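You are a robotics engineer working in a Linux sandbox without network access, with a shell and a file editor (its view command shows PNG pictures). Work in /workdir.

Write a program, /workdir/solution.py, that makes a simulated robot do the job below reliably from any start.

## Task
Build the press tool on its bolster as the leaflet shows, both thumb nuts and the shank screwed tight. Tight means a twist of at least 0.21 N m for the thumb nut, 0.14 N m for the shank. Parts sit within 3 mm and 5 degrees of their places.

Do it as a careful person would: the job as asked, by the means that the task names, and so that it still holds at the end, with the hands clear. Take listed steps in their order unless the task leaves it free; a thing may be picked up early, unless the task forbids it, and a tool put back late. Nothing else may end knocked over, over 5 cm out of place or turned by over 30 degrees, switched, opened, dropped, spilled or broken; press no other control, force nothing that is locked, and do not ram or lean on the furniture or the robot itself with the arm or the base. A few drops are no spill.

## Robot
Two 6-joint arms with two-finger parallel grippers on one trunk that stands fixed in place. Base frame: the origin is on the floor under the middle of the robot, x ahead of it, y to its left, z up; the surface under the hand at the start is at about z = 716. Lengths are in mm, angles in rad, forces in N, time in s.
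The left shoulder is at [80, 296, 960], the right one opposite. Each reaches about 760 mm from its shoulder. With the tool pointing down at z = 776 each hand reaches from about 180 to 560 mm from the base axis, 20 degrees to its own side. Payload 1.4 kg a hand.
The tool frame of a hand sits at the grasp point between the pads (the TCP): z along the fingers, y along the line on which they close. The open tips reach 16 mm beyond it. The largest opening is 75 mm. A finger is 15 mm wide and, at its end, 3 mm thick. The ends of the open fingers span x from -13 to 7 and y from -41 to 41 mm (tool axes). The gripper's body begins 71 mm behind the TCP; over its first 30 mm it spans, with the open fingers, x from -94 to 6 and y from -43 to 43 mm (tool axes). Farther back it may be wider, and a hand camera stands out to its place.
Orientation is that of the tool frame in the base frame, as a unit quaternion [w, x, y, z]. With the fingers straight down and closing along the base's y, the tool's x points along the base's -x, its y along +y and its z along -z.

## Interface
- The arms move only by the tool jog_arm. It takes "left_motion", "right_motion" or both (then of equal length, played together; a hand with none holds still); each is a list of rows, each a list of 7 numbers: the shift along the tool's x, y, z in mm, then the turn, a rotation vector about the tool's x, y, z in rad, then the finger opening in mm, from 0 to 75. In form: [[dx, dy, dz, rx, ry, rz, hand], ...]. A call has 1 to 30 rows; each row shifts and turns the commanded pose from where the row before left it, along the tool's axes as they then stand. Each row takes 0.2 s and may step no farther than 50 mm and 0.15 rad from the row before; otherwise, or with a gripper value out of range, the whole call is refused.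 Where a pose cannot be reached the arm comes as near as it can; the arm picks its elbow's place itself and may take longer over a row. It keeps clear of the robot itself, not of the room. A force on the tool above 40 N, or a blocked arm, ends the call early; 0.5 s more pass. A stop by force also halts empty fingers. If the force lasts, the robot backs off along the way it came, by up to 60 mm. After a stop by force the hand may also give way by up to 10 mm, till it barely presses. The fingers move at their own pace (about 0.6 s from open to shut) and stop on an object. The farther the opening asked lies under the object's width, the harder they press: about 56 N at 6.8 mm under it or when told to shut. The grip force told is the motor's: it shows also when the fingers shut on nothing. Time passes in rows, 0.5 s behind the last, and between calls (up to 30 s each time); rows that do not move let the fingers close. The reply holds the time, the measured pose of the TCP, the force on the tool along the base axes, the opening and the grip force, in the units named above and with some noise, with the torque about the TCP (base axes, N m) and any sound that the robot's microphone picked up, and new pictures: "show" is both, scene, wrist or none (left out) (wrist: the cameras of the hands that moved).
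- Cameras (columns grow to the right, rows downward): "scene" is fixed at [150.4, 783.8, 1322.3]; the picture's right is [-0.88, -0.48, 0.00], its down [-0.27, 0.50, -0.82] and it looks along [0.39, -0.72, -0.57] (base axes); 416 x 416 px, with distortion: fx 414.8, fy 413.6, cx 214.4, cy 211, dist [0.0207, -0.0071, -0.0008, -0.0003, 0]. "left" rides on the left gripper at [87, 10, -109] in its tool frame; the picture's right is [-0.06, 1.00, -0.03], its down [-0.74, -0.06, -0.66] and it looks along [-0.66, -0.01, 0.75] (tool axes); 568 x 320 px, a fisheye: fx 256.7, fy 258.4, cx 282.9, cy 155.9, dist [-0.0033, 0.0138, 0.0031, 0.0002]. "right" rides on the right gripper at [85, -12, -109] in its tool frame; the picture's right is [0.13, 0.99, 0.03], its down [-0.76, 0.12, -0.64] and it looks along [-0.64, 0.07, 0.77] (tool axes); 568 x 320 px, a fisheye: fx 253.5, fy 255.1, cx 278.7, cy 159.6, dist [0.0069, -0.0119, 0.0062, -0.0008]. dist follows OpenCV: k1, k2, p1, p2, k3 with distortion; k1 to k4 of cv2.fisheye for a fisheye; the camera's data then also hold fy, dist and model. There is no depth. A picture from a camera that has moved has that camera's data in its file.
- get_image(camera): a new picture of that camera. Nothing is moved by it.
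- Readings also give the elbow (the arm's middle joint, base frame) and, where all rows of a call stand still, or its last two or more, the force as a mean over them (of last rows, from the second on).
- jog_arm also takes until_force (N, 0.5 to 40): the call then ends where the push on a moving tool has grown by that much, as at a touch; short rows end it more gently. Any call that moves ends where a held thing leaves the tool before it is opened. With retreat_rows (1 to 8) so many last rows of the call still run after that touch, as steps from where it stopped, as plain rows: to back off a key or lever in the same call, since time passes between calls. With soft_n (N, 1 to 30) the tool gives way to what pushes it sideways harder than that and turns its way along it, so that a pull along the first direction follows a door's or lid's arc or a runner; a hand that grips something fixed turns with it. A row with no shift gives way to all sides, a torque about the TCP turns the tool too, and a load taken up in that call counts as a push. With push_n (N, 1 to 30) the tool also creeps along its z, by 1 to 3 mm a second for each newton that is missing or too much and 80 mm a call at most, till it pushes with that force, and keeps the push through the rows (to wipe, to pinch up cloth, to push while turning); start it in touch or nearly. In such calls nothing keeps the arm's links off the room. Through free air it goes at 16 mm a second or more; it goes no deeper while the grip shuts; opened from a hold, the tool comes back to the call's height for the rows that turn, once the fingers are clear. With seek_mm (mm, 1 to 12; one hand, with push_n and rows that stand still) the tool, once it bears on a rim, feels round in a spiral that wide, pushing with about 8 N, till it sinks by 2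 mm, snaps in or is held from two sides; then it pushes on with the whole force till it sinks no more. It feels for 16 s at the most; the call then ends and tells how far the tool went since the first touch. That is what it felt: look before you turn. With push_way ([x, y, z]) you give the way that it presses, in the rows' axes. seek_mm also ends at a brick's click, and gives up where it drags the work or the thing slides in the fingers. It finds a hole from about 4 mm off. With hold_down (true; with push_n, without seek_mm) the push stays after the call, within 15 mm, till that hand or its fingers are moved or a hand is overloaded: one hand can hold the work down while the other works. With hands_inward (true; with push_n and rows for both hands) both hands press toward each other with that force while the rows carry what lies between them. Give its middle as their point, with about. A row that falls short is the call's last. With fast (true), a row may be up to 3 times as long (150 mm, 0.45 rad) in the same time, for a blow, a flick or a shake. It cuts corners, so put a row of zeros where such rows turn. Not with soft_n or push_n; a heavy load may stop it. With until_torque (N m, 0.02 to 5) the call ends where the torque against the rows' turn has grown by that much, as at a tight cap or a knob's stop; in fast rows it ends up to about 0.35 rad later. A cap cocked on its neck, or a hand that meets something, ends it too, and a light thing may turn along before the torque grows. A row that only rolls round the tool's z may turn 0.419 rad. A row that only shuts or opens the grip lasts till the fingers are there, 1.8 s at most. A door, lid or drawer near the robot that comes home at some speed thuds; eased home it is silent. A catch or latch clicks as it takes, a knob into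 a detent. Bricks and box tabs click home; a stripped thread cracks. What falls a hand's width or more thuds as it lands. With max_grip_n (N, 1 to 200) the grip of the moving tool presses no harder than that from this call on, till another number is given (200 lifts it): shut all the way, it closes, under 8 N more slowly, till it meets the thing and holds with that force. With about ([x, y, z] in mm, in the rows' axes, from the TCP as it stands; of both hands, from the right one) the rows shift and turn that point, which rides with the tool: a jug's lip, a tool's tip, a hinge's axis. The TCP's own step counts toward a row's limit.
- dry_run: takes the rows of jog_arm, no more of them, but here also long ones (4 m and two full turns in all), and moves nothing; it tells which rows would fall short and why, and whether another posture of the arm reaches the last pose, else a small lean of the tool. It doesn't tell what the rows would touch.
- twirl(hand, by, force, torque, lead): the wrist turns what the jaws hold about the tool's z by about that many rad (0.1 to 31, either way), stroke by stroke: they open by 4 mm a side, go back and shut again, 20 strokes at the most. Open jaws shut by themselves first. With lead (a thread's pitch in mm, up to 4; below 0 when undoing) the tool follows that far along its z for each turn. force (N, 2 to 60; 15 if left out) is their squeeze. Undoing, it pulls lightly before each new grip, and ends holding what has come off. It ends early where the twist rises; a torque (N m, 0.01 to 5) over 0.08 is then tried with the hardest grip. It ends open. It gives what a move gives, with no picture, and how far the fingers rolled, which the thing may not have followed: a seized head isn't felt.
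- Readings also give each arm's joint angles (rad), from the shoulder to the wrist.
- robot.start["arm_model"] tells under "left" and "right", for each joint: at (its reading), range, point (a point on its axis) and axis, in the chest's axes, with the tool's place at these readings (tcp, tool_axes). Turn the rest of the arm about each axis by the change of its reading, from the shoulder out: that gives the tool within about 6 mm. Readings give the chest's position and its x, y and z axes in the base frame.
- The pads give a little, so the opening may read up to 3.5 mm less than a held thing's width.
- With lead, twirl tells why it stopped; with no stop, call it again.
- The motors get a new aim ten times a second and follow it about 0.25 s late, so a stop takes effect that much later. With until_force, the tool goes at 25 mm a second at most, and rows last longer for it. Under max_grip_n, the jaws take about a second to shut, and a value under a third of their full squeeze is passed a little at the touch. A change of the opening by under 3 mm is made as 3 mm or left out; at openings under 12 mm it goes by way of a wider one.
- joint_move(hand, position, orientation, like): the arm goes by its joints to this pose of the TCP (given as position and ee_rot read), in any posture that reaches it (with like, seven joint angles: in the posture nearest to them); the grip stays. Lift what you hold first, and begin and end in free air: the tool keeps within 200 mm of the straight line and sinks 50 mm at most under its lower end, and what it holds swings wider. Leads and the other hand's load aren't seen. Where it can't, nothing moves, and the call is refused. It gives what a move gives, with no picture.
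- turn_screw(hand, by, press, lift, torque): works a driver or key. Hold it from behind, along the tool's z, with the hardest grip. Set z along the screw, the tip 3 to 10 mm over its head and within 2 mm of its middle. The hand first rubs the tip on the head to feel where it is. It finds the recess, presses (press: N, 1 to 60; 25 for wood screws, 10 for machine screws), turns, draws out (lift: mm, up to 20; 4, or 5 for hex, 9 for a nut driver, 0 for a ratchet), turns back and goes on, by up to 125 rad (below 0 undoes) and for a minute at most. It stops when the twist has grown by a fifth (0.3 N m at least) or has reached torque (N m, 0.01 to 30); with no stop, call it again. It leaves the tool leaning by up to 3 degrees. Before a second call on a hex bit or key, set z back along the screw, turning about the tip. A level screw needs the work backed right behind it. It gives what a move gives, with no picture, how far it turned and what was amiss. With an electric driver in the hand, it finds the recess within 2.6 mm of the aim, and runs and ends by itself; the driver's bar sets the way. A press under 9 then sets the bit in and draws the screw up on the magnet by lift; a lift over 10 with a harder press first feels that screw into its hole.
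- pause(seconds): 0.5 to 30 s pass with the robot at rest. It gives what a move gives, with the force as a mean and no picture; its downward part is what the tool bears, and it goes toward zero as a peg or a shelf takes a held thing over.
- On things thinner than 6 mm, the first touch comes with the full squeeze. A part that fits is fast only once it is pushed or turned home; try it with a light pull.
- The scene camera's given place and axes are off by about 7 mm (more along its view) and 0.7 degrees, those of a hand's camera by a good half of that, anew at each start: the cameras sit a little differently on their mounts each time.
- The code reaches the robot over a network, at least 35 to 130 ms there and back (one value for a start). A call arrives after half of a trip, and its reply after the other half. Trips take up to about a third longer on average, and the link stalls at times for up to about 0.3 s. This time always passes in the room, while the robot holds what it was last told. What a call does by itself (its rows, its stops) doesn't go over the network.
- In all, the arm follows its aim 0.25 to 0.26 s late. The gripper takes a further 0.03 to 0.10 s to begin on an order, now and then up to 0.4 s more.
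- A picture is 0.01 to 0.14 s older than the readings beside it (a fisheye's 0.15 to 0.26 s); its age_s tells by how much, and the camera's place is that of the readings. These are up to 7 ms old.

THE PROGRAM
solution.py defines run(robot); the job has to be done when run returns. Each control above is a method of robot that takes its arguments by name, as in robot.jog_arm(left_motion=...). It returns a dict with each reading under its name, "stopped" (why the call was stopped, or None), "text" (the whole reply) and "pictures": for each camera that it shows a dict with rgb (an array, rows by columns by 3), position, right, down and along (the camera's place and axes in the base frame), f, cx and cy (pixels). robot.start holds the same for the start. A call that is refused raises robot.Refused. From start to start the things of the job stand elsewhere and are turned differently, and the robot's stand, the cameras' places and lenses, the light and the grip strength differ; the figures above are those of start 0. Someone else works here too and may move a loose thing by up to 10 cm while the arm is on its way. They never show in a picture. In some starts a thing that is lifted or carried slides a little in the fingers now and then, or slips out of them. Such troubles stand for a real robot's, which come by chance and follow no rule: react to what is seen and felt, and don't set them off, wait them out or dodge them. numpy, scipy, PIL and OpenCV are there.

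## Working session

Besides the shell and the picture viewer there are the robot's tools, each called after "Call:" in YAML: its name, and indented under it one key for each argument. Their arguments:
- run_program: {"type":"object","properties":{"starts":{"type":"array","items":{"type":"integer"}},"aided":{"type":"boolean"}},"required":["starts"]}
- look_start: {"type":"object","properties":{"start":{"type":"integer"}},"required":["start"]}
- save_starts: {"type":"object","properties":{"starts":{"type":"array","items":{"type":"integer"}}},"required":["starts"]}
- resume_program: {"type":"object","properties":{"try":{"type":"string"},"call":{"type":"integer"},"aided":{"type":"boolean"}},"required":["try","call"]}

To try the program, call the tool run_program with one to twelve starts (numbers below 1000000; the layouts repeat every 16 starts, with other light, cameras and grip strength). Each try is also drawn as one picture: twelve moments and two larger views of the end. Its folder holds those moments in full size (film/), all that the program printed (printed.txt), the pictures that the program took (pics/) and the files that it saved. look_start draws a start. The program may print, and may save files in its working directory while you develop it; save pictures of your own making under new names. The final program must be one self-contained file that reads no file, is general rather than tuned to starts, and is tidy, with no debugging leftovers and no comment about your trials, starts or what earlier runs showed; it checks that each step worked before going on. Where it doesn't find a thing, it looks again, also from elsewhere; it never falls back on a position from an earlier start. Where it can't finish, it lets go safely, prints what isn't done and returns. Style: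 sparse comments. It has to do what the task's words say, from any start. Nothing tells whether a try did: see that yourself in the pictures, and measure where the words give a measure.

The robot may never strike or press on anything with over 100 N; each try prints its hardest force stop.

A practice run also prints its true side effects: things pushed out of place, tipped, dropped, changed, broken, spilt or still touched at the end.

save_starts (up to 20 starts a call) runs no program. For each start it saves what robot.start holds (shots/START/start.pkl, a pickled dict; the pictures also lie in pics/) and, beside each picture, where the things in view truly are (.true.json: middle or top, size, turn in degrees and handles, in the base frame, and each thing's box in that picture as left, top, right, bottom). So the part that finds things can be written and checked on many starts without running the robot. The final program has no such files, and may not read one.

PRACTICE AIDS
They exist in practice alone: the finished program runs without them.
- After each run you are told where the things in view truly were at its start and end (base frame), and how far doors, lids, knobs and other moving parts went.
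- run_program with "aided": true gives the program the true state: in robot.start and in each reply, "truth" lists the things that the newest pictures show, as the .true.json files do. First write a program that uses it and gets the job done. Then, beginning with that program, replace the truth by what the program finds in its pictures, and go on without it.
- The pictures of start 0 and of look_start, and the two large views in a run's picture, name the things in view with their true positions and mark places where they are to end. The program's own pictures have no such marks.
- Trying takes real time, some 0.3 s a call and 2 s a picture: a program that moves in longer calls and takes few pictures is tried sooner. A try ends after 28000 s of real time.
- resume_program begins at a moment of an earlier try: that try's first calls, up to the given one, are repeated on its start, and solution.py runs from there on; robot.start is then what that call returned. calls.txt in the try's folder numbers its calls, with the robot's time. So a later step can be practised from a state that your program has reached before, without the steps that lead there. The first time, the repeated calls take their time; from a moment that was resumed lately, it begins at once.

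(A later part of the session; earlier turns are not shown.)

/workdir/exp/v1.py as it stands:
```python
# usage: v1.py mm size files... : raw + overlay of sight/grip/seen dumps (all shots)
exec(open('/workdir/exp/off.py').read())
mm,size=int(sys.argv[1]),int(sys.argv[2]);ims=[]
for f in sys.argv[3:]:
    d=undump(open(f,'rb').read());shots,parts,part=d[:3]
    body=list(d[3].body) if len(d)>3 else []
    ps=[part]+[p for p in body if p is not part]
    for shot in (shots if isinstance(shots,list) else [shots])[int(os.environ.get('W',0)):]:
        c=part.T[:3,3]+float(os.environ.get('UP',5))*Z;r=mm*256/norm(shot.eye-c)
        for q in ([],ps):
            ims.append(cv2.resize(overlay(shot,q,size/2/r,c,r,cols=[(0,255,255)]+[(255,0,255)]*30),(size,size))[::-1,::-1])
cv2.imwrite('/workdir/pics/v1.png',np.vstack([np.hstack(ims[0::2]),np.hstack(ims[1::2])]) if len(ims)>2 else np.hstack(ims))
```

Call:
run_program:
  starts: [208,209,211,212,214,215,216,217,218,219,220,223]

```text
start 208: the program ran to its end; ended at 2751 s after 1595 calls; force stops 0; side effects: none; picture: runs/034_start208/film.png
truly, at the start (base frame, mm): guide pillar middle [562.0, 391.0, 766.0], turned -12.0 degrees; long dowel middle [550.0, 296.0, 747.0], turned 9.0 degrees; brass spacer middle [502.0, 198.0, 721.0], turned 85.0 degrees; pillar spring middle [385.0, 346.0, 737.0], turned 147.0 degrees; bronze guide bush middle [458.0, 400.0, 727.0], turned 145.0 degrees; guide pillar middle [556.0, 343.0, 766.0], turned 171.0 degrees; long dowel middle [544.0, 248.0, 747.0], turned 20.0 degrees; brass spacer middle [310.0, 27.0, 721.0], turned 138.0 degrees; pillar spring middle [711.0, 332.0, 737.0], turned -89.0 degrees; bronze guide bush middle [361.0, 143.0, 727.0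], turned 112.0 degrees; die plate middle [333.0, -245.0, 723.0], turned -152.0 degrees; stripper plate middle [581.0, 2.0, 721.0], turned 153.0 degrees; punch plate middle [585.0, -277.0, 738.0], turned 27.0 degrees; thin punch middle [395.0, -62.0, 738.0], turned -150.0 degrees; thick punch middle [430.0, 337.0, 738.0], turned 84.0 degrees; thin punch middle [647.0, 344.0, 738.0], turned -115.0 degrees
truly, at the end (base frame, mm): guide pillar middle [476.0, 119.0, 766.0], turned 149.0 degrees; pillar spring middle [455.0, -5.0, 757.0], turned 34.0 degrees; bronze guide bush middle [477.0, 119.0, 789.0], turned -153.0 degrees; guide pillar middle [454.0, -5.0, 766.0], turned 124.0 degrees; pillar spring middle [476.0, 119.0, 757.0], turned 171.0 degrees; bronze guide bush middle [453.0, -5.0, 789.0], turned 11.0 degrees; die plate middle [465.0, 57.0, 743.0], turned -98.0 degrees; stripper plate middle [465.0, 57.0, 764.0], turned 82.0 degrees; punch plate middle [465.0, 57.0, 805.0], turned 79.0 degrees; head plate middle [465.0, 57.0, 811.0], turned 79.0 degrees; thumb nut middle [472.0, 92.0, 823.0], turned -155.0 degrees; thumb nut middle [458.0, 23.0, 824.0], turned -1.0 degrees; shank middle [465.0, 58.0, 832.0], turned -76.0 degrees; pin stand middle [527.0, 323.0, 727.0], turned -97.0 degrees
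Trying again: the stripper plate is not where it was.
Trying again: something is in the head plate's way.
Trying again: Number of samples, -2, must be non-negative..
Trying again: the right arm cannot reach that far.
The press tool is built and screwed tight.

start 209: the program ran to its end; ended at 2359 s after 1686 calls; force stops 0; side effects: none; picture: runs/034_start209/film.png
truly, at the start (base frame, mm): guide pillar middle [437.0, 401.0, 777.0], turned -110.0 degrees; long dowel middle [452.0, 301.0, 756.0], turned -36.0 degrees; brass spacer middle [346.0, 458.0, 729.0], turned 178.0 degrees; pillar spring middle [460.0, 102.0, 745.0], turned -177.0 degrees; bronze guide bush middle [178.0, 532.0, 736.0], turned -171.0 degrees; guide pillar middle [445.0, 351.0, 777.0], turned 96.0 degrees; long dowel middle [459.0, 251.0, 756.0], turned 140.0 degrees; brass spacer middle [251.0, 40.0, 729.0], turned -151.0 degrees; pillar spring middle [536.0, 471.0, 745.0], turned -113.0 degrees; bronze guide bush middle [263.0, 267.0, 736.0], turned 142.0 degrees; die plate middle [608.0, -225.0, 731.0], turned 29.0 degrees; stripper plate middle [295.0, -287.0, 729.0], turned 137.0 degrees; punch plate middle [421.0, -216.0, 747.0], turned -76.0 degrees; thin punch middle [539.0, 50.0, 747.0], turned 48.0 degrees; thick punch middle [500.0, 213.0, 747.0], turned -43.0 degrees; thin punch middle [512.0, 19.0, 747.0], turned -95.0 degrees
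truly, at the end (base frame, mm): guide pillar middle [371.0, 94.0, 777.0], turned -172.0 degrees; pillar spring middle [433.0, -22.0, 767.0], turned 154.0 degrees; bronze guide bush middle [372.0, 95.0, 800.0], turned 98.0 degrees; guide pillar middle [433.0, -22.0, 777.0], turned 165.0 degrees; pillar spring middle [371.0, 94.0, 767.0], turned 166.0 degrees; die plate middle [402.0, 36.0, 752.0], turned 119.0 degrees; stripper plate middle [402.0, 36.0, 774.0], turned 120.0 degrees; punch plate middle [402.0, 36.0, 817.0], turned -63.0 degrees; head plate middle [401.0, 36.0, 823.0], turned 117.0 degrees; thumb nut middle [386.0, 69.0, 836.0], turned -116.0 degrees; thumb nut middle [419.0, 3.0, 837.0], turned -7.0 degrees; shank middle [401.0, 37.0, 846.0], turned -13.0 degrees; pin stand middle [421.0, 322.0, 736.0], turned -82.0 degrees
Trying again: the spring does not go in.
The press tool is built and screwed tight.

start 211: the program ran to its end; ended at 2309 s after 1332 calls; force stops 0; side effects: none; picture: runs/034_start211/film.png
truly, at the start (base frame, mm): guide pillar middle [536.0, 274.0, 778.0], turned -174.0 degrees; long dowel middle [524.0, 174.0, 757.0], turned 16.0 degrees; brass spacer middle [308.0, -96.0, 730.0], turned 166.0 degrees; pillar spring middle [383.0, 283.0, 747.0], turned 174.0 degrees; bronze guide bush middle [298.0, -10.0, 737.0], turned -71.0 degrees; guide pillar middle [530.0, 224.0, 778.0], turned -147.0 degrees; long dowel middle [518.0, 124.0, 757.0], turned 137.0 degrees; brass spacer middle [482.0, 405.0, 730.0], turned -101.0 degrees; pillar spring middle [534.0, 340.0, 747.0], turned -39.0 degrees; bronze guide bush middle [348.0, 77.0, 737.0], turned -23.0 degrees; die plate middle [336.0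, -216.0, 732.0], turned 169.0 degrees; stripper plate middle [452.0, -166.0, 730.0], turned 6.0 degrees; punch plate middle [443.0, -381.0, 749.0], turned -168.0 degrees; thin punch middle [549.0, -5.0, 749.0], turned -165.0 degrees; thick punch middle [342.0, 407.0, 749.0], turned 112.0 degrees; thin punch middle [602.0, 76.0, 749.0], turned 38.0 degrees
truly, at the end (base frame, mm): guide pillar middle [462.0, 49.0, 778.0], turned 152.0 degrees; brass spacer middle [465.0, -54.0, 765.0], turned -101.0 degrees; pillar spring middle [465.0, -82.0, 768.0], turned 131.0 degrees; bronze guide bush middle [463.0, -82.0, 801.0], turned 178.0 degrees; guide pillar middle [464.0, -83.0, 778.0], turned 43.0 degrees; bronze guide bush middle [463.0, 49.0, 801.0], turned 68.0 degrees; die plate middle [464.0, -17.0, 753.0], turned -88.0 degrees; stripper plate middle [463.0, -16.0, 775.0], turned 92.0 degrees; punch plate middle [463.0, -17.0, 818.0], turned -90.0 degrees; head plate middle [463.0, -17.0, 824.0], turned -90.0 degrees; thumb nut middle [463.0, -53.0, 837.0], turned 29.0 degrees; thumb nut middle [464.0, 20.0, 837.0], turned 25.0 degrees; shank middle [463.0, -17.0, 846.0], turned -106.0 degrees
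Trying again: something is in the head plate's way.
Trying again: Number of samples, -1, must be non-negative..
The press tool is built and screwed tight.

start 212: the program ran to its end; ended at 1038 s after 625 calls; force stops 0; side effects: none; picture: runs/034_start212/film.png
truly, at the start (base frame, mm): guide pillar middle [507.0, 326.0, 781.0], turned 103.0 degrees; long dowel middle [531.0, 230.0, 761.0], turned -5.0 degrees; brass spacer middle [306.0, 307.0, 734.0], turned 15.0 degrees; pillar spring middle [395.0, 218.0, 750.0], turned 110.0 degrees; bronze guide bush middle [614.0, 245.0, 741.0], turned -174.0 degrees; guide pillar middle [519.0, 278.0, 781.0], turned -12.0 degrees; long dowel middle [543.0, 181.0, 761.0], turned -149.0 degrees; brass spacer middle [327.0, 137.0, 734.0], turned -74.0 degrees; pillar spring middle [498.0, 416.0, 750.0], turned -62.0 degrees; bronze guide bush middle [493.0, 481.0, 741.0], turned 152.0 degrees; die plate middle [360.0, -355.0, 736.0], turned 52.0 degrees; stripper plate middle [353.0, -45.0, 734.0], turned 78.0 degrees; punch plate middle [550.0, -315.0, 752.0], turned 91.0 degrees; thin punch middle [389.0, 151.0, 752.0], turned 168.0 degrees; thick punch middle [600.0, 31.0, 752.0], turned 157.0 degrees; thin punch middle [359.0, 434.0, 752.0], turned -21.0 degrees
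truly, at the end (base frame, mm): guide pillar middle [468.0, 15.0, 781.0], turned 76.0 degrees; pillar spring middle [534.0, -97.0, 771.0], turned 11.0 degrees; bronze guide bush middle [614.0, 245.0, 741.0], turned -174.0 degrees; guide pillar middle [535.0, -96.0, 781.0], turned 170.0 degrees; long dowel middle [520.0, -72.0, 761.0], turned -131.0 degrees; pillar spring middle [805.0, 445.0, 742.0], turned -170.0 degrees; bronze guide bush middle [493.0, 481.0, 741.0], turned 152.0 degrees; die plate middle [502.0, -40.0, 757.0], turned -59.0 degrees; stripper plate middle [501.0, -41.0, 778.0], turned -59.0 degrees; punch plate middle [550.0, -315.0, 752.0], turned 91.0 degrees; thin punch middle [389.0, 151.0, 752.0], turned 168.0 degrees; thick punch middle [600.0, 31.0, 752.0], turned 157.0 degrees; thin punch middle [359.0, 434.0, 752.0], turned -21.0 degrees; head plate middle [394.0, -169.0, 735.0], turned 20.0 degrees; thumb nut middle [308.0, 210.0, 737.0], turned -150.0 degrees; thumb nut middle [633.0, 70.0, 737.0], turned -79.0 degrees
Trying again: the left arm was stopped: stopped in row 5 (left hand): the held thing left the tool; the commanded pose is now the measured one.
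Stopped: no hand can bring the spring to its place. Not done: fit spring, fit bush, fit punch plate, fit thin punch, fit thick punch, fit head plate, fit thumb nut, tighten thumb nut, fit shank, tighten shank.

start 214: the program did not end by itself; ended at 100 s after 75 calls; force stops 0; side effects: none; picture: runs/034_start214/film.png
truly, at the start (base frame, mm): guide pillar middle [519.0, 447.0, 773.0], turned -132.0 degrees; long dowel middle [498.0, 345.0, 752.0], turned -138.0 degrees; brass spacer middle [332.0, 108.0, 724.0], turned 53.0 degrees; pillar spring middle [679.0, 373.0, 741.0], turned 130.0 degrees; bronze guide bush middle [315.0, 353.0, 731.0], turned -144.0 degrees; guide pillar middle [508.0, 396.0, 773.0], turned 174.0 degrees; long dowel middle [488.0, 294.0, 752.0], turned 57.0 degrees; brass spacer middle [649.0, 193.0, 724.0], turned -9.0 degrees; pillar spring middle [382.0, 204.0, 741.0], turned -80.0 degrees; bronze guide bush middle [412.0, 490.0, 731.0], turned 101.0 degrees; die plate middle [426.0, -260.0, 726.0], turned 37.0 degrees; stripper plate middle [549.0, -133.0, 724.0], turned 108.0 degrees; punch plate middle [640.0, -286.0, 743.0], turned -162.0 degrees; thin punch middle [429.0, 160.0, 743.0], turned 70.0 degrees; thick punch middle [470.0, 171.0, 743.0], turned -135.0 degrees; thin punch middle [595.0, -3.0, 743.0], turned -89.0 degrees
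truly, at the end (base frame, mm): guide pillar middle [519.0, 447.0, 773.0], turned -132.0 degrees; brass spacer middle [332.0, 108.0, 724.0], turned 53.0 degrees; bronze guide bush middle [315.0, 353.0, 731.0], turned -144.0 degrees; guide pillar middle [508.0, 396.0, 773.0], turned 174.0 degrees; brass spacer middle [649.0, 193.0, 724.0], turned -9.0 degrees; pillar spring middle [382.0, 204.0, 741.0], turned -80.0 degrees; bronze guide bush middle [412.0, 490.0, 731.0], turned 101.0 degrees; die plate middle [426.0, -260.0, 726.0], turned 37.0 degrees; stripper plate middle [549.0, -133.0, 724.0], turned 108.0 degrees; punch plate middle [640.0, -286.0, 743.0], turned -162.0 degrees; thin punch middle [429.0, 160.0, 743.0], turned 70.0 degrees; thick punch middle [470.0, 171.0, 743.0], turned -135.0 degrees; thin punch middle [595.0, -3.0, 743.0], turned -89.0 degrees; head plate middle [387.0, 65.0, 725.0], turned -101.0 degrees; thumb nut middle [352.0, 278.0, 727.0], turned 14.0 degrees; thumb nut middle [425.0, -55.0, 727.0], turned 18.0 degrees

start 215: the program ran to its end; ended at 2780 s after 1848 calls; force stops 0; side effects: none; picture: runs/034_start215/film.png
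truly, at the start (base frame, mm): guide pillar middle [501.0, 272.0, 778.0], turned 118.0 degrees; long dowel middle [532.0, 174.0, 758.0], turned 23.0 degrees; brass spacer middle [298.0, 199.0, 730.0], turned 60.0 degrees; pillar spring middle [518.0, 370.0, 747.0], turned 20.0 degrees; bronze guide bush middle [571.0, 270.0, 737.0], turned -85.0 degrees; guide pillar middle [516.0, 223.0, 778.0], turned 12.0 degrees; long dowel middle [547.0, 125.0, 758.0], turned -173.0 degrees; brass spacer middle [367.0, 202.0, 730.0], turned -78.0 degrees; pillar spring middle [311.0, 76.0, 747.0], turned 14.0 degrees; bronze guide bush middle [283.0, -73.0, 737.0], turned 103.0 degrees; die plate middle [577.0, -410.0, 732.0], turned 155.0 degrees; stripper plate middle [366.0, -178.0, 730.0], turned -69.0 degrees; punch plate middle [548.0, -97.0, 749.0], turned 105.0 degrees; thin punch middle [299.0, 392.0, 749.0], turned 13.0 degrees; thick punch middle [321.0, -84.0, 749.0], turned 36.0 degrees; thin punch middle [505.0, 14.0, 749.0], turned 154.0 degrees
truly, at the end (base frame, mm): guide pillar middle [437.0, 15.0, 778.0], turned 47.0 degrees; pillar spring middle [437.0, 15.0, 768.0], turned -65.0 degrees; bronze guide bush middle [438.0, 15.0, 802.0], turned -123.0 degrees; guide pillar middle [444.0, -119.0, 778.0], turned 3.0 degrees; pillar spring middle [444.0, -119.0, 768.0], turned -55.0 degrees; die plate middle [441.0, -52.0, 754.0], turned -86.0 degrees; stripper plate middle [441.0, -52.0, 775.0], turned -86.0 degrees; punch plate middle [441.0, -52.0, 820.0], turned -88.0 degrees; head plate middle [440.0, -52.0, 825.0], turned -88.0 degrees; thumb nut middle [440.0, -15.0, 839.0], turned 26.0 degrees; thumb nut middle [442.0, -90.0, 839.0], turned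 -153.0 degrees; shank middle [339.0, -3.0, 737.0], turned -1.0 degrees
Trying again: the shank is not where it was.
Trying again: the shank is not where it was.
Trying again: the shank is not where it was.
Trying again: the shank is not where it was.
Stopped: a shank is nowhere to be seen. Not done: fit shank, tighten shank.

start 216: the program ran to its end; ended at 2234 s after 1484 calls; force stops 0; side effects: none; picture: runs/034_start216/film.png
truly, at the start (base frame, mm): guide pillar middle [520.0, 477.0, 774.0], turned 55.0 degrees; long dowel middle [554.0, 382.0, 753.0], turned 124.0 degrees; brass spacer middle [419.0, 247.0, 726.0], turned 8.0 degrees; pillar spring middle [320.0, 302.0, 742.0], turned -35.0 degrees; bronze guide bush middle [477.0, 587.0, 733.0], turned 17.0 degrees; guide pillar middle [537.0, 430.0, 774.0], turned -20.0 degrees; long dowel middle [570.0, 334.0, 753.0], turned -113.0 degrees; brass spacer middle [327.0, 175.0, 726.0], turned 101.0 degrees; pillar spring middle [360.0, 601.0, 742.0], turned 154.0 degrees; bronze guide bush middle [635.0, 271.0, 733.0], turned -80.0 degrees; die plate middle [416.0, -24.0, 728.0], turned 25.0 degrees; stripper plate middle [369.0, 89.0, 726.0], turned 94.0 degrees; punch plate middle [526.0, -211.0, 744.0], turned -147.0 degrees; thin punch middle [628.0, 193.0, 744.0], turned -129.0 degrees; thick punch middle [372.0, 467.0, 744.0], turned -41.0 degrees; thin punch middle [596.0, 261.0, 744.0], turned -112.0 degrees
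truly, at the end (base frame, mm): guide pillar middle [548.0, 200.0, 774.0], turned 18.0 degrees; pillar spring middle [506.0, 75.0, 764.0], turned -158.0 degrees; bronze guide bush middle [548.0, 200.0, 797.0], turned -31.0 degrees; guide pillar middle [505.0, 75.0, 774.0], turned -68.0 degrees; pillar spring middle [547.0, 200.0, 764.0], turned 44.0 degrees; bronze guide bush middle [504.0, 75.0, 797.0], turned -115.0 degrees; die plate middle [526.0, 137.0, 749.0], turned -107.0 degrees; stripper plate middle [526.0, 137.0, 771.0], turned -108.0 degrees; punch plate middle [527.0, 138.0, 814.0], turned 70.0 degrees; head plate middle [527.0, 138.0, 820.0], turned 70.0 degrees; thumb nut middle [514.0, 103.0, 834.0], turned 161.0 degrees; thumb nut middle [539.0, 173.0, 834.0], turned 124.0 degrees; shank middle [527.0, 139.0, 843.0], turned -79.0 degrees; pin stand middle [519.0, 397.0, 733.0], turned -71.0 degrees
Trying again: the spring is not where it was.
The press tool is built and screwed tight.

start 217: the program ran to its end; ended at 1280 s after 734 calls; force stops 0; side effects: none; picture: runs/034_start217/film.png
truly, at the start (base frame, mm): guide pillar middle [488.0, 359.0, 771.0], turned -70.0 degrees; long dowel middle [524.0, 264.0, 751.0], turned -87.0 degrees; brass spacer middle [651.0, 324.0, 724.0], turned 97.0 degrees; pillar spring middle [342.0, 354.0, 740.0], turned 147.0 degrees; bronze guide bush middle [359.0, 435.0, 731.0], turned -35.0 degrees; guide pillar middle [506.0, 312.0, 771.0], turned 85.0 degrees; long dowel middle [541.0, 217.0, 751.0], turned -65.0 degrees; brass spacer middle [335.0, -114.0, 724.0], turned -9.0 degrees; pillar spring middle [719.0, 256.0, 740.0], turned 58.0 degrees; bronze guide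 bush middle [313.0, 451.0, 731.0], turned 50.0 degrees; die plate middle [326.0, -9.0, 726.0], turned -67.0 degrees; stripper plate middle [360.0, -368.0, 724.0], turned 91.0 degrees; punch plate middle [555.0, -341.0, 742.0], turned -105.0 degrees; thin punch middle [352.0, 165.0, 742.0], turned -26.0 degrees; thick punch middle [604.0, 438.0, 742.0], turned 134.0 degrees; thin punch middle [543.0, 23.0, 742.0], turned 144.0 degrees
truly, at the end (base frame, mm): guide pillar middle [489.0, 359.0, 771.0], turned -66.0 degrees; long dowel middle [460.0, 12.0, 751.0], turned -141.0 degrees; brass spacer middle [460.0, 11.0, 759.0], turned 34.0 degrees; pillar spring middle [342.0, 354.0, 740.0], turned 147.0 degrees; guide pillar middle [454.0, -91.0, 771.0], turned -120.0 degrees; long dowel middle [456.0, -62.0, 751.0], turned -107.0 degrees; pillar spring middle [719.0, 256.0, 740.0], turned 58.0 degrees; die plate middle [458.0, -25.0, 747.0], turned -94.0 degrees; stripper plate middle [458.0, -26.0, 768.0], turned -93.0 degrees; punch plate middle [555.0, -341.0, 742.0], turned -105.0 degrees; thin punch middle [352.0, 165.0, 742.0], turned -26.0 degrees; thick punch middle [604.0, 438.0, 742.0], turned 134.0 degrees; thin punch middle [543.0, 23.0, 742.0], turned 144.0 degrees; head plate middle [431.0, -215.0, 725.0], turned -171.0 degrees; thumb nut middle [335.0, 288.0, 727.0], turned 134.0 degrees; thumb nut middle [337.0, 231.0, 727.0], turned 95.0 degrees
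Trying again: the left arm was stopped: stopped in row 5 (left hand): the held thing left the tool; the commanded pose is now the measured one.
Trying again: the pillar is not where it was.
Trying again: the pillar is not where it was.
Stopped: a pillar is nowhere to be seen. Not done: fit pillar, fit spring, fit bush, fit punch plate, fit thin punch, fit thick punch, fit head plate, fit thumb nut, tighten thumb nut, fit shank, tighten shank.

start 218: the program ran to its end; ended at 2505 s after 1433 calls; force stops 0; side effects: none; picture: runs/034_start218/film.png
truly, at the start (base frame, mm): guide pillar middle [483.0, 280.0, 778.0], turned -164.0 degrees; long dowel middle [470.0, 181.0, 758.0], turned 148.0 degrees; brass spacer middle [353.0, -112.0, 731.0], turned -94.0 degrees; pillar spring middle [539.0, 4.0, 747.0], turned 113.0 degrees; bronze guide bush middle [335.0, 273.0, 738.0], turned 80.0 degrees; guide pillar middle [476.0, 231.0, 778.0], turned 130.0 degrees; long dowel middle [464.0, 131.0, 758.0], turned 45.0 degrees; brass spacer middle [424.0, 62.0, 731.0], turned 66.0 degrees; pillar spring middle [597.0, 136.0, 747.0], turned 92.0 degrees; bronze guide bush middle [338.0, 38.0, 738.0], turned -12.0 degrees; die plate middle [403.0, -428.0, 733.0], turned 45.0 degrees; stripper plate middle [411.0, -287.0, 731.0], turned -96.0 degrees; punch plate middle [493.0, -285.0, 749.0], turned 79.0 degrees; thin punch middle [546.0, 54.0, 749.0], turned 177.0 degrees; thick punch middle [530.0, 113.0, 749.0], turned 117.0 degrees; thin punch middle [283.0, -123.0, 749.0], turned 2.0 degrees
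truly, at the end (base frame, mm): guide pillar middle [445.0, -3.0, 779.0], turned 167.0 degrees; pillar spring middle [494.0, -125.0, 769.0], turned 73.0 degrees; bronze guide bush middle [446.0, -2.0, 802.0], turned 34.0 degrees; guide pillar middle [493.0, -125.0, 779.0], turned 114.0 degrees; long dowel middle [483.0, -98.0, 758.0], turned 28.0 degrees; pillar spring middle [445.0, -3.0, 769.0], turned 39.0 degrees; bronze guide bush middle [492.0, -125.0, 802.0], turned 159.0 degrees; die plate middle [469.0, -64.0, 754.0], turned -67.0 degrees; stripper plate middle [469.0, -64.0, 775.0], turned 112.0 degrees; punch plate middle [469.0, -64.0, 819.0], turned -70.0 degrees; head plate middle [469.0, -64.0, 825.0], turned -70.0 degrees; thumb nut middle [482.0, -99.0, 839.0], turned 32.0 degrees; thumb nut middle [456.0, -29.0, 838.0], turned 4.0 degrees; shank middle [469.0, -64.0, 847.0], turned -37.0 degrees; pin stand middle [446.0, 209.0, 738.0], turned -97.0 degrees
The press tool is built and screwed tight.

start 219: the program ran to its end; ended at 3416 s after 2238 calls; force stops 0; side effects: none; picture: runs/034_start219/film.png
truly, at the start (base frame, mm): guide pillar middle [468.0, 276.0, 772.0], turned -179.0 degrees; long dowel middle [502.0, 179.0, 751.0], turned -29.0 degrees; brass spacer middle [572.0, 205.0, 723.0], turned -156.0 degrees; pillar spring middle [538.0, 344.0, 740.0], turned 142.0 degrees; bronze guide bush middle [342.0, 378.0, 730.0], turned -170.0 degrees; guide pillar middle [485.0, 228.0, 772.0], turned -112.0 degrees; long dowel middle [519.0, 130.0, 751.0], turned -1.0 degrees; brass spacer middle [304.0, 307.0, 723.0], turned -141.0 degrees; pillar spring middle [242.0, -109.0, 740.0], turned -156.0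 degrees; bronze guide bush middle [311.0, 115.0, 730.0], turned -158.0 degrees; die plate middle [313.0, -450.0, 725.0], turned -146.0 degrees; stripper plate middle [362.0, -253.0, 723.0], turned -4.0 degrees; punch plate middle [552.0, -310.0, 742.0], turned 166.0 degrees; thin punch middle [359.0, 263.0, 742.0], turned 24.0 degrees; thick punch middle [353.0, 211.0, 742.0], turned -149.0 degrees; thin punch middle [277.0, 347.0, 742.0], turned -119.0 degrees
truly, at the end (base frame, mm): guide pillar middle [469.0, 278.0, 772.0], turned -178.0 degrees; long dowel middle [505.0, 181.0, 751.0], turned -28.0 degrees; brass spacer middle [572.0, 205.0, 723.0], turned -156.0 degrees; pillar spring middle [538.0, 344.0, 740.0], turned 142.0 degrees; bronze guide bush middle [342.0, 378.0, 730.0], turned -170.0 degrees; guide pillar middle [487.0, 230.0, 772.0], turned -111.0 degrees; long dowel middle [401.0, -114.0, 751.0], turned -178.0 degrees; brass spacer middle [304.0, 307.0, 723.0], turned -141.0 degrees; pillar spring middle [242.0, -109.0, 740.0], turned -156.0 degrees; bronze guide bush middle [311.0, 115.0, 730.0], turned -158.0 degrees; die plate middle [313.0, -450.0, 725.0], turned -146.0 degrees; stripper plate middle [362.0, -253.0, 723.0], turned -4.0 degrees; punch plate middle [552.0, -310.0, 742.0], turned 166.0 degrees; thin punch middle [359.0, 263.0, 742.0], turned 24.0 degrees; thick punch middle [353.0, 211.0, 742.0], turned -149.0 degrees; thin punch middle [277.0, 347.0, 742.0], turned -119.0 degrees
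Trying again: the dowel does not go in.
Trying again: the dowel does not go in.
Trying again: the dowel jams.
Trying again: the dowel does not go in.
Trying again: the dowel jams.
Trying again: the dowel jams.
Trying again: the dowel jams.
Trying again: the dowel jams.
Trying again: the dowel jams.
Trying again: the dowel does not go in.
Trying again: the dowel jams.
Trying again: the dowel is not where it was.
Stopped: too many tries came to nothing. Not done: fit dowel, fit die plate, fit spacer, fit stripper plate, fit pillar, fit spring, fit bush, fit punch plate, fit thin punch, fit thick punch, fit head plate, fit thumb nut, tighten thumb nut, fit shank, tighten shank.

start 220: the program ran to its end; ended at 2922 s after 2012 calls; force stops 0; side effects: none; picture: runs/034_start220/film.png
truly, at the start (base frame, mm): guide pillar middle [576.0, 404.0, 778.0], turned -110.0 degrees; long dowel middle [557.0, 305.0, 758.0], turned -58.0 degrees; brass spacer middle [666.0, 455.0, 731.0], turned -174.0 degrees; pillar spring middle [477.0, 515.0, 747.0], turned 59.0 degrees; bronze guide bush middle [527.0, 184.0, 738.0], turned -83.0 degrees; guide pillar middle [567.0, 355.0, 778.0], turned -68.0 degrees; long dowel middle [547.0, 256.0, 758.0], turned 170.0 degrees; brass spacer middle [408.0, 285.0, 731.0], turned -89.0 degrees; pillar spring middle [407.0, 21.0, 747.0], turned 176.0 degrees; bronze guide bush middle [454.0, 325.0, 738.0], turned -150.0 degrees; die plate middle [427.0, -378.0, 733.0], turned 107.0 degrees; stripper plate middle [388.0, -134.0, 731.0], turned 38.0 degrees; punch plate middle [589.0, -190.0, 749.0], turned -133.0 degrees; thin punch middle [415.0, 134.0, 749.0], turned -87.0 degrees; thick punch middle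 [422.0, 470.0, 749.0], turned -72.0 degrees; thin punch middle [688.0, 332.0, 749.0], turned 101.0 degrees
truly, at the end (base frame, mm): guide pillar middle [490.0, 80.0, 778.0], turned -168.0 degrees; bronze guide bush middle [553.0, -36.0, 801.0], turned -80.0 degrees; guide pillar middle [554.0, -35.0, 778.0], turned -81.0 degrees; die plate middle [522.0, 23.0, 754.0], turned 120.0 degrees; stripper plate middle [522.0, 22.0, 775.0], turned 119.0 degrees; punch plate middle [522.0, 22.0, 819.0], turned -62.0 degrees; head plate middle [522.0, 22.0, 825.0], turned -62.0 degrees; thumb nut middle [505.0, 55.0, 838.0], turned 0.0 degrees; thumb nut middle [539.0, -11.0, 838.0], turned 107.0 degrees; shank middle [522.0, 23.0, 854.0], turned 87.0 degrees; pin stand middle [535.0, 335.0, 738.0], turned -101.0 degrees
Trying again: the right arm was stopped: stopped in row 6 (right hand): the held thing left the tool; the commanded pose is now the measured one.
Trying again: something is in the punch plate's way.
Trying again: something is in the punch plate's way.
Trying again: the head plate is not where it was.
Trying again: the left arm cannot reach that far.
Trying again: the left arm cannot reach that far.
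Trying again: the left arm cannot reach that far.
Trying again: the left arm cannot reach that far.
Trying again: the left arm cannot reach that far.
Trying again: the left arm cannot reach that far.
Trying again: the left arm cannot reach that far.
Trying again: the left arm cannot reach that far.
Trying again: the left arm cannot reach that far.
Trying again: the left arm cannot reach that far.
Trying again: the left arm cannot reach that far.
Trying again: the left arm cannot reach that far.
Trying again: the left arm cannot reach that far.
Stopped: too many tries came to nothing. Not done: fit shank, tighten shank.

start 223: the program ran to its end; ended at 2022 s after 1342 calls; force stops 0; side effects: none; picture: runs/034_start223/film.png
truly, at the start (base frame, mm): guide pillar middle [438.0, 413.0, 764.0], turned -127.0 degrees; long dowel middle [434.0, 314.0, 745.0], turned -81.0 degrees; brass spacer middle [546.0, 322.0, 718.0], turned -140.0 degrees; pillar spring middle [339.0, 595.0, 734.0], turned -68.0 degrees; bronze guide bush middle [205.0, 583.0, 725.0], turned -14.0 degrees; guide pillar middle [436.0, 363.0, 764.0], turned -42.0 degrees; long dowel middle [432.0, 264.0, 745.0], turned 31.0 degrees; brass spacer middle [273.0, -21.0, 718.0], turned -116.0 degrees; pillar spring middle [257.0, 388.0, 734.0], turned -72.0 degrees; bronze guide bush middle [200.0, 395.0, 725.0], turned -133.0 degrees; die plate middle [260.0, 77.0, 720.0], turned 129.0 degrees; stripper plate middle [361.0, -136.0, 718.0], turned -8.0 degrees; punch plate middle [501.0, -177.0, 736.0], turned 54.0 degrees; thin punch middle [249.0, 199.0, 736.0], turned -171.0 degrees; thick punch middle [185.0, 283.0, 736.0], turned -44.0 degrees; thin punch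 middle [468.0, 577.0, 736.0], turned 125.0 degrees
truly, at the end (base frame, mm): guide pillar middle [412.0, 173.0, 765.0], turned -162.0 degrees; pillar spring middle [412.0, 173.0, 755.0], turned -166.0 degrees; bronze guide bush middle [413.0, 174.0, 787.0], turned -83.0 degrees; guide pillar middle [456.0, 51.0, 765.0], turned 12.0 degrees; pillar spring middle [456.0, 51.0, 755.0], turned 156.0 degrees; bronze guide bush middle [455.0, 51.0, 787.0], turned 142.0 degrees; die plate middle [434.0, 112.0, 741.0], turned 111.0 degrees; stripper plate middle [434.0, 112.0, 762.0], turned -70.0 degrees; punch plate middle [434.0, 113.0, 805.0], turned 108.0 degrees; head plate middle [434.0, 113.0, 810.0], turned 108.0 degrees; thumb nut middle [445.0, 78.0, 824.0], turned -102.0 degrees; thumb nut middle [422.0, 147.0, 823.0], turned 48.0 degrees; shank middle [434.0, 113.0, 832.0], turned 163.0 degrees; pin stand middle [408.0, 340.0, 725.0], turned -92.0 degrees
Trying again: the spring is not where it was.
Trying again: the left arm was stopped: out of reach.
The press tool is built and screwed tight.
```

```bash
cd /workdir; ls runs/034_start214; cat runs/034_start214/printed.txt | tail -20; tail -3 runs/034_start214/log.txt | cut -c1-200; tail -3 runs/034_start214/calls.txt | cut -c1-200; ls -l --time-style=full-iso runs/034_start214/ runs/034_start212/*survey.pkl | cut -c25-100 | head; free -m; dmesg 2>/dev/null | tail -5; for d in runs/034_*; do tail -1 $d/log.txt; done
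```

```text
calls.txt
film
film.png
pics
printed.txt
solution.py
73 96.5 s jog_arm
74 96.6 s get_image
75 99.5 s jog_arm
 8364033 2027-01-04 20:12:46.895385650 +0000 runs/034_start212/0075_survey.p



    1406 1970-01-01 00:00:00.000000000 +0000 calls.txt
    4096 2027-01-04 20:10:12.567379140 +0000 film
 1103412 1970-01-01 00:00:00.000000000 +0000 film.png
    4096 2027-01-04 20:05:39.756333540 +0000 pics
       0 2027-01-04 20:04:13.819364009 +0000 printed.txt
  119808 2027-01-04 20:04:13.483825824 +0000 solution.py
               total        used        free      shared  buff/cache   available
Mem:            3984         370        3113          13         749        3614
Swap:              0           0           0
[1595 2751] END wall 6048.38
[1686 2359] END wall 4785.61
[1332 2309] END wall 4499.41
[625 1038] END wall 1643.96
[1848 2780] END wall 4365.21
[1484 2234] END wall 4212.19
[734 1280] END wall 1834.21
[1433 2505] END wall 5102.29
[2238 3416] END wall 5114.58
[2012 2922] END wall 5415.71
[1342 2022] END wall 4079.94tail: cannot open 'runs/034_start214/log.txt' for reading: No such file or directory
tail: cannot open 'runs/034_start214/log.txt' for reading: No such file or directory
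```

```bash
cd /workdir; ./lg 034_start219 | awk -F'[][ ]' '$2>=75 && $2<=135' | grep -v "trim\|reach\|cand" | cut -c1-110 | head -60; ls runs/034_start219 | head -14 | tr '\n' ' '; cd exp;  UP=5 OMP_NUM_THREADS=1 python v1.py 40 300 $(ls ../runs/034_start219/*_sight.pkl | sed -n '1p;3p;15p')
```

```text
[75 100] SURVEY 0.99 []
[75 100] PLAN dowel [518.4 132.5 32.7]
[75 100] way 3.19 [(array([518., 132., 4]), np.int64(0), 0, np.float64(0.29)), (array([403., -112., 4]), np.in
[75 100] route 0.00 -152.75 8.16
[75 100] route 20.00 -132.75 16.48
[78 106] look 7 [0.2 0 0.3 -0.5 0.7 -0.2]
[78 106] align 3 [0.1 -0.3 -0.2 1.2 0.2 -1.2] 0.73
[78 106] confirm [0 0 -0.2] 0.81 0.16
[96 135] GRIP dowel -0.91 [3.2 1.1 2]
[97 135] look 3 [-0.3 -0.1 0.3 -0.1 0.9 -0.1]
[97 135] align 1 [-0.8 1.4 1.7 -2.7 -0.7 -1.9] 0.42
[97 135] !! coarse 0.41 [-2 0 0]
[97 135] align 1 [-0.4 0.1 -2.2 3 4.3 -9.4] 0.83
[97 135] track [0 0] 0 [0 0 0 -0.1 0 0] 0.33
[97 135] way 2.89 [(array([524., 130., 4]), np.int64(0), 0, np.float64(0.0)), (array([403., -112., 4]), np.int
[98 138] route 20.00 4.20 16.03
[101 143] look 12 [0 0.3 0.4 -0.4 0.6 -0.6]
[101 143] align 4 [0 -0.1 0 0.5 0.5 -1] 0.96
[101 143] lookout 8 2.86 1.31 [420 -307.5 123.1] [-48.1 -306.2 113.2]
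[101 143] route 0.00 -108.32 27.00
[104 149] look 5 [0.6 1.5 2 1.8 0.1 -0.1]
[104 149] align 3 [-0.1 0.1 -0.1 2.4 -2 -1.4] 0.96
[105 149] look 10 [0.1 0.2 0.3 -1.2 0.8 0.2]
[105 149] align 4 [0 -0.1 -0.1 0.3 1 -0.2] 0.97
[106 149] look 7 [0.7 1.4 1.9 1.8 -0.1 0.3]
[106 149] align 3 [-0.1 0 -0.2 2.3 -2.3 -1] 0.96
[106 149] align 1 [-0.1 -0.1 0 0.9 0.1 0] 0.96
[106 149] align 1 [0.2 -0.3 0.2 0.2 -0.1 -1.7] 0.95
[106 149] align 1 [0 0 0 0.3 0.1 -0.1] 0.96
[106 149] align 1 [0 -0.1 0 0 -0.1 -0.5] 0.94
[106 149] slide 0.00 0 -3.83
[106 149] track [-5 -2] 0 [-0.1 0 -0.4 -0.1 2.8 0] 0.55
[106 149] SIGHT [-8.8 1.1 40.2] [5.2 12.1 -3.8]
[112 160] look 12 [-0.7 0.8 0.7 1.3 0.6 -1.2]
[112 160] align 4 [-0.1 0.1 -0.1 -0.2 -0.7 -0.2] 0.95
[113 160] look 8 [0.8 1.7 2.1 0.7 0.9 0.4]
[113 160] align 3 [-0.1 0.1 -0.1 1.5 -1.5 -1] 0.96
[113 160] align 1 [-0.2 -0.1 -0.1 1.4 1.5 -0.7] 0.92
[113 160] align 1 [0.1 -0.1 0.1 -0.1 -0.1 -0.9] 0.94
[113 160] align 1 [0 0 0 0.5 0.6 -0.1] 0.92
[113 160] align 1 [0 0 0 0 -0.1 -0.2] 0.94
[113 160] track [0 -1] 0 [0 0 -0.5 0.1 3.4 0] 0.52
[113 160] SIGHT [1.3 -1.9 26.8] [-8.9 -16.4 -0.6]
[121 174] look 12 [0.3 1 0.7 1.3 1.3 1.9]
[121 174] align 4 [0.1 0 0.1 0.4 -0.3 -0.2] 0.92
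[122 174] look 9 [0.6 1.6 1.9 0.6 -0.3 0.2]
[122 174] align 3 [-0.1 0 -0.3 1.3 -2.3 -1.1] 0.95
[122 174] align 1 [-0.1 -0.1 0 0.9 1 -0.4] 0.79
[122 174] align 1 [0.2 -0.2 0.1 0.2 -0.1 -1] 0.92
[122 174] align 1 [0 0 0 0.3 0.4 -0.1] 0.79
[122 174] align 1 [0 0 0 0.1 -0.1 -0.3] 0.92
[122 174] track [0 0] 0 [-0.1 0 -0.1 0.1 -3.9 0] 0.49
[122 174] SIGHT [2.1 -3.2 21.3] [-10.4 -16.6 -15.7]
[122 174] PECK dowel 0 [0 0] [1.5 -3.4 3.6] [2.1 -3.2] 3.45
[127 182] look 11 [0.5 -0.6 1.7 -4.4 -0.6 -1.1]
[127 182] align 4 [-0.1 -0.1 -0.1 0.2 0.7 -0.7] 0.91
[128 182] look 8 [0.7 1.5 2.1 1.1 0.6 0.7]
[128 182] align 3 [-0.1 0 -0.1 2 -1.8 -0.7] 0.95
[128 182] align 1 [-0.1 -0.1 0 0.8 1.1 -0.3] 0.79
[128 182] align 1 [0.1 -0.2 0.1 0.2 -0.1 -0.8] 0.93
0075_state_fit_dowel.pkl 0075_survey.pkl 0078_confirm.pkl 0097_grip.pkl 0106_sight.pkl 0113_sight.pkl 0122_sight.pkl 0128_sight.pkl 0136_sight.pkl 0146_sight.pkl 0157_sight.pkl 0166_sight.pkl 0170_sight.pkl 0178_sight.pkl 
```

View /workdir/pics/v1.png

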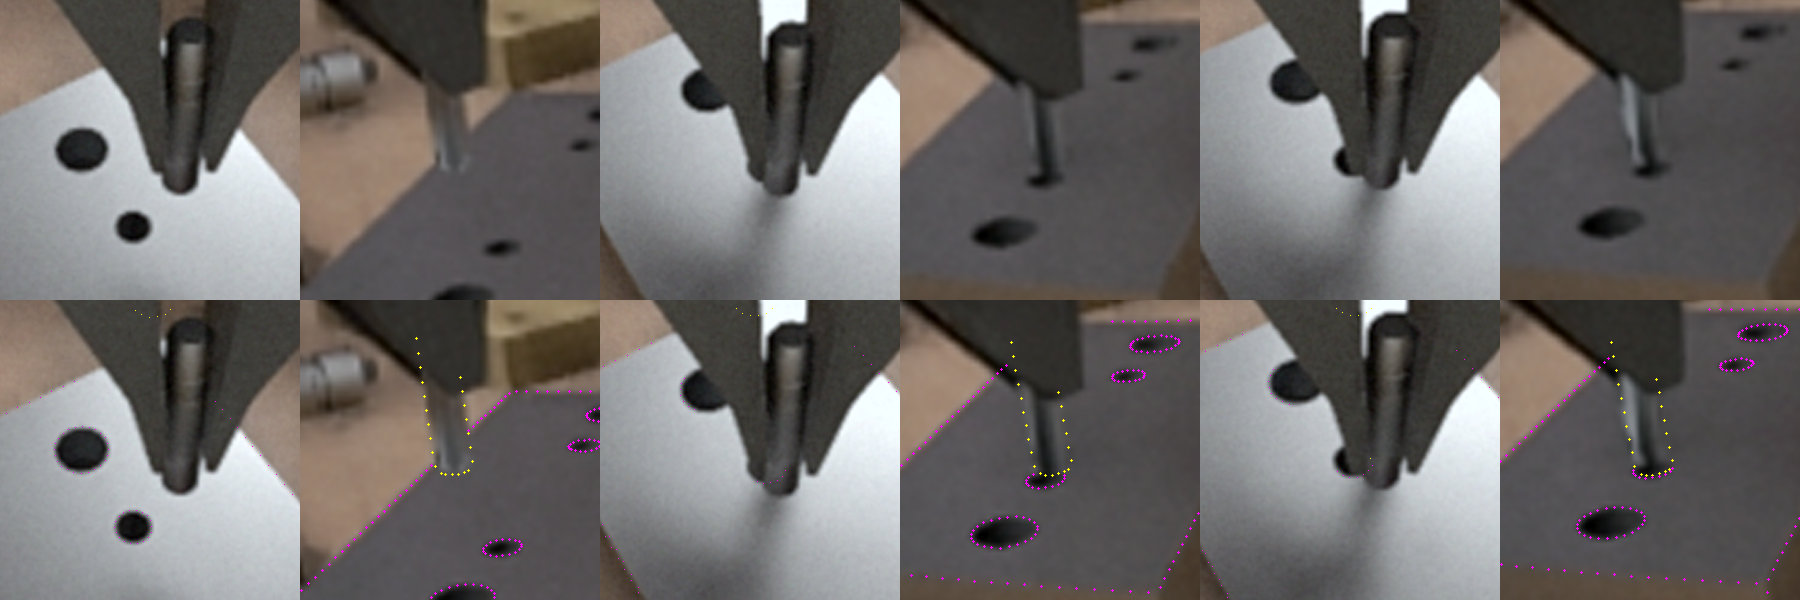

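```bash
cd /workdir; ls runs/034_start219/pics | head -16 | tr '\n' ' '; ls runs/034_start219/pics | wc -l; cat runs/034_start219/pics/$(ls runs/034_start219/pics | grep json | sed -n 4p); head -22 runs/034_start219/calls.txt | tr '\n' ';'; du -sh runs; df -h . | tail -1; sed -n 1,74p src/d_calib.py
```

```text
000_left.json 000_left.png 000_right.json 000_right.png 000_scene.json 000_scene.png 003_left.json 003_left.png 006_left.json 006_left.png 008_left.json 008_left.png 010_left.json 010_left.png 013_left.json 013_left.png 1576
{"position": [228.5, 422.3, 1023.3], "right": [-0.2656, 0.9579, -0.1088], "down": [0.9501, 0.2792, 0.139], "along": [0.1636, -0.0664, -0.9843], "f": 272.3, "cx": 275.5, "cy": 158.1, "fy": 274.0, "dist": [-0.0318, 0.0044, 0.001, -0.0009], "model": "fisheye", "age_s": 0.185}1 2.6 s jog_arm;2 4.9 s jog_arm;3 5.1 s get_image;4 7.2 s jog_arm;5 7.4 s get_image;6 8.7 s jog_arm;7 8.8 s get_image;8 9.9 s jog_arm;9 10.1 s get_image;10 12.2 s jog_arm;11 12.4 s get_image;12 15.8 s jog_arm;13 16.0 s get_image;14 19.8 s jog_arm;15 20.0 s get_image;16 22.4 s jog_arm;17 22.6 s get_image;18 23.8 s jog_arm;19 24.0 s get_image;20 25.1 s jog_arm;21 25.2 s get_image;22 28.3 s jog_arm;9.4G	runs
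/dev/vda        252G   12G   70G  15% /
# ---------------------------------------------------------------- calibration on the bench's knots

PLAN_CORNER, PLAN_SHAPE = np.array([60, -700]), (840, 1440)
WOBBLE = np.array([0.6, 0.6, 0.5, 0.002, 0.002, 0.002])  # what the arm's model leaves unexplained


def find_knots(view):
    """Pixels of small dark spots with plain wood all round."""
    rgb, valid = view.plan(PLAN_CORNER, PLAN_SHAPE)
    log = np.log(rgb + 6)
    light = log[..., :2].mean(-1)
    smooth, warmth = blur(light, 1.8), blur(log[..., 0] - log[..., 2], 2)
    spot = blur(light, 4.5) - smooth
    valid = cv2.erode(valid.astype(np.uint8), np.ones((23, 23)), borderValue=0) > 0
    rows, cols = np.nonzero((spot == cv2.dilate(spot, np.ones((9, 9)))) & (spot > 0.014) & (spot < 0.25) & valid)
    ring = (9 * spokes(24)).round().astype(int)
    found = []
    for i, j in zip(rows, cols):
        around = i + ring[:, 0], j + ring[:, 1]
        ray = np.array([*(PLAN_CORNER + [i, j]), 0]) - view.eye
        if (np.ptp(smooth[around]) > min(0.3, 7 * spot[i, j]) or smooth[around].min() < smooth[i, j] + 0.015
                or warmth[around].min() < 0.12 or np.ptp(warmth[around]) > 0.2
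                or norm(ray) > 560 or -ray[2] < 0.4 * norm(ray)):
            continue
        s = spot[i - 1:i + 2, j - 1:j + 2]
        twist = (s[0, 2] + s[2, 0] - s[0, 0] - s[2, 2]) / 4
        bend = np.array([[2 * s[1, 1] - s[0, 1] - s[2, 1], twist], [twist, 2 * s[1, 1] - s[1, 0] - s[1, 2]]])
        weak, strong = np.linalg.eigvalsh(bend)
        if weak > strong / 4.5:
            shift = solve(bend, [s[2, 1] - s[0, 1], s[1, 2] - s[1, 0]]) / 2
            found.append([*(PLAN_CORNER + [i, j] + shift), 0])
    return view.pixels(np.array(found).reshape(-1, 3))


def match_spots(a, b):
    """Index pairs of the spots that two roughly aligned plans have in common."""
    i, j = np.nonzero(norm(a[:, None] - b) < 55)
    if len(i) < 8:
        return []
    best = []
    for angle, scale in itertools.product(np.linspace(-0.13, 0.13, 11), np.linspace(0.91, 1.09, 7)):
        shifts = b[j] - scale * (a[i] - a[i].mean(0)) @ rot(angle * Z)[:2, :2]
        agree = max(cKDTree(shifts).query_ball_point(shifts, 3.5), key=len)
        best = max(best, agree, key=len)
    i, j = i[best], j[best]
    for tolerance in (4, 3, 2, 1.5):
        H = cv2.findHomography(a[i], b[j], cv2.RANSAC, tolerance)[0] if len(i) >= 7 else None
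        if H is None:
            return []
        miss, nearest = cKDTree(b).query(cv2.perspectiveTransform(a[None], H)[0])
        i = np.flatnonzero(miss < tolerance)
        j = nearest[i]
    return list(zip(i, j)) if len(i) >= 10 else []


class Shot(View):
    """A hand camera's picture with the arm's state when it was taken."""

    def __init__(self, picture, arm, q, lead, gap, other_hand=()):
        super().__init__(picture, None, white=arm.white)
        self.arm, self.q, self.lead, self.gap, self.other_hand = arm, q, lead, gap, list(other_hand)
        self.wobble = arm.bias.copy()
        self.settle()

    @cached_property
    def knots(self):
        return find_knots(self)

    def settle(self):
        T, self.slopes = self.arm.true_pose(self.q, self.lead, slopes=True)
        self.tool = nudged(T, self.wobble[:3], self.wobble[3:])
        self.T = self.tool @ self.arm.mount
        self.blockers = [solid.at(self.tool) for solid in self.arm.hand(self.gap)] + self.other_hand
```

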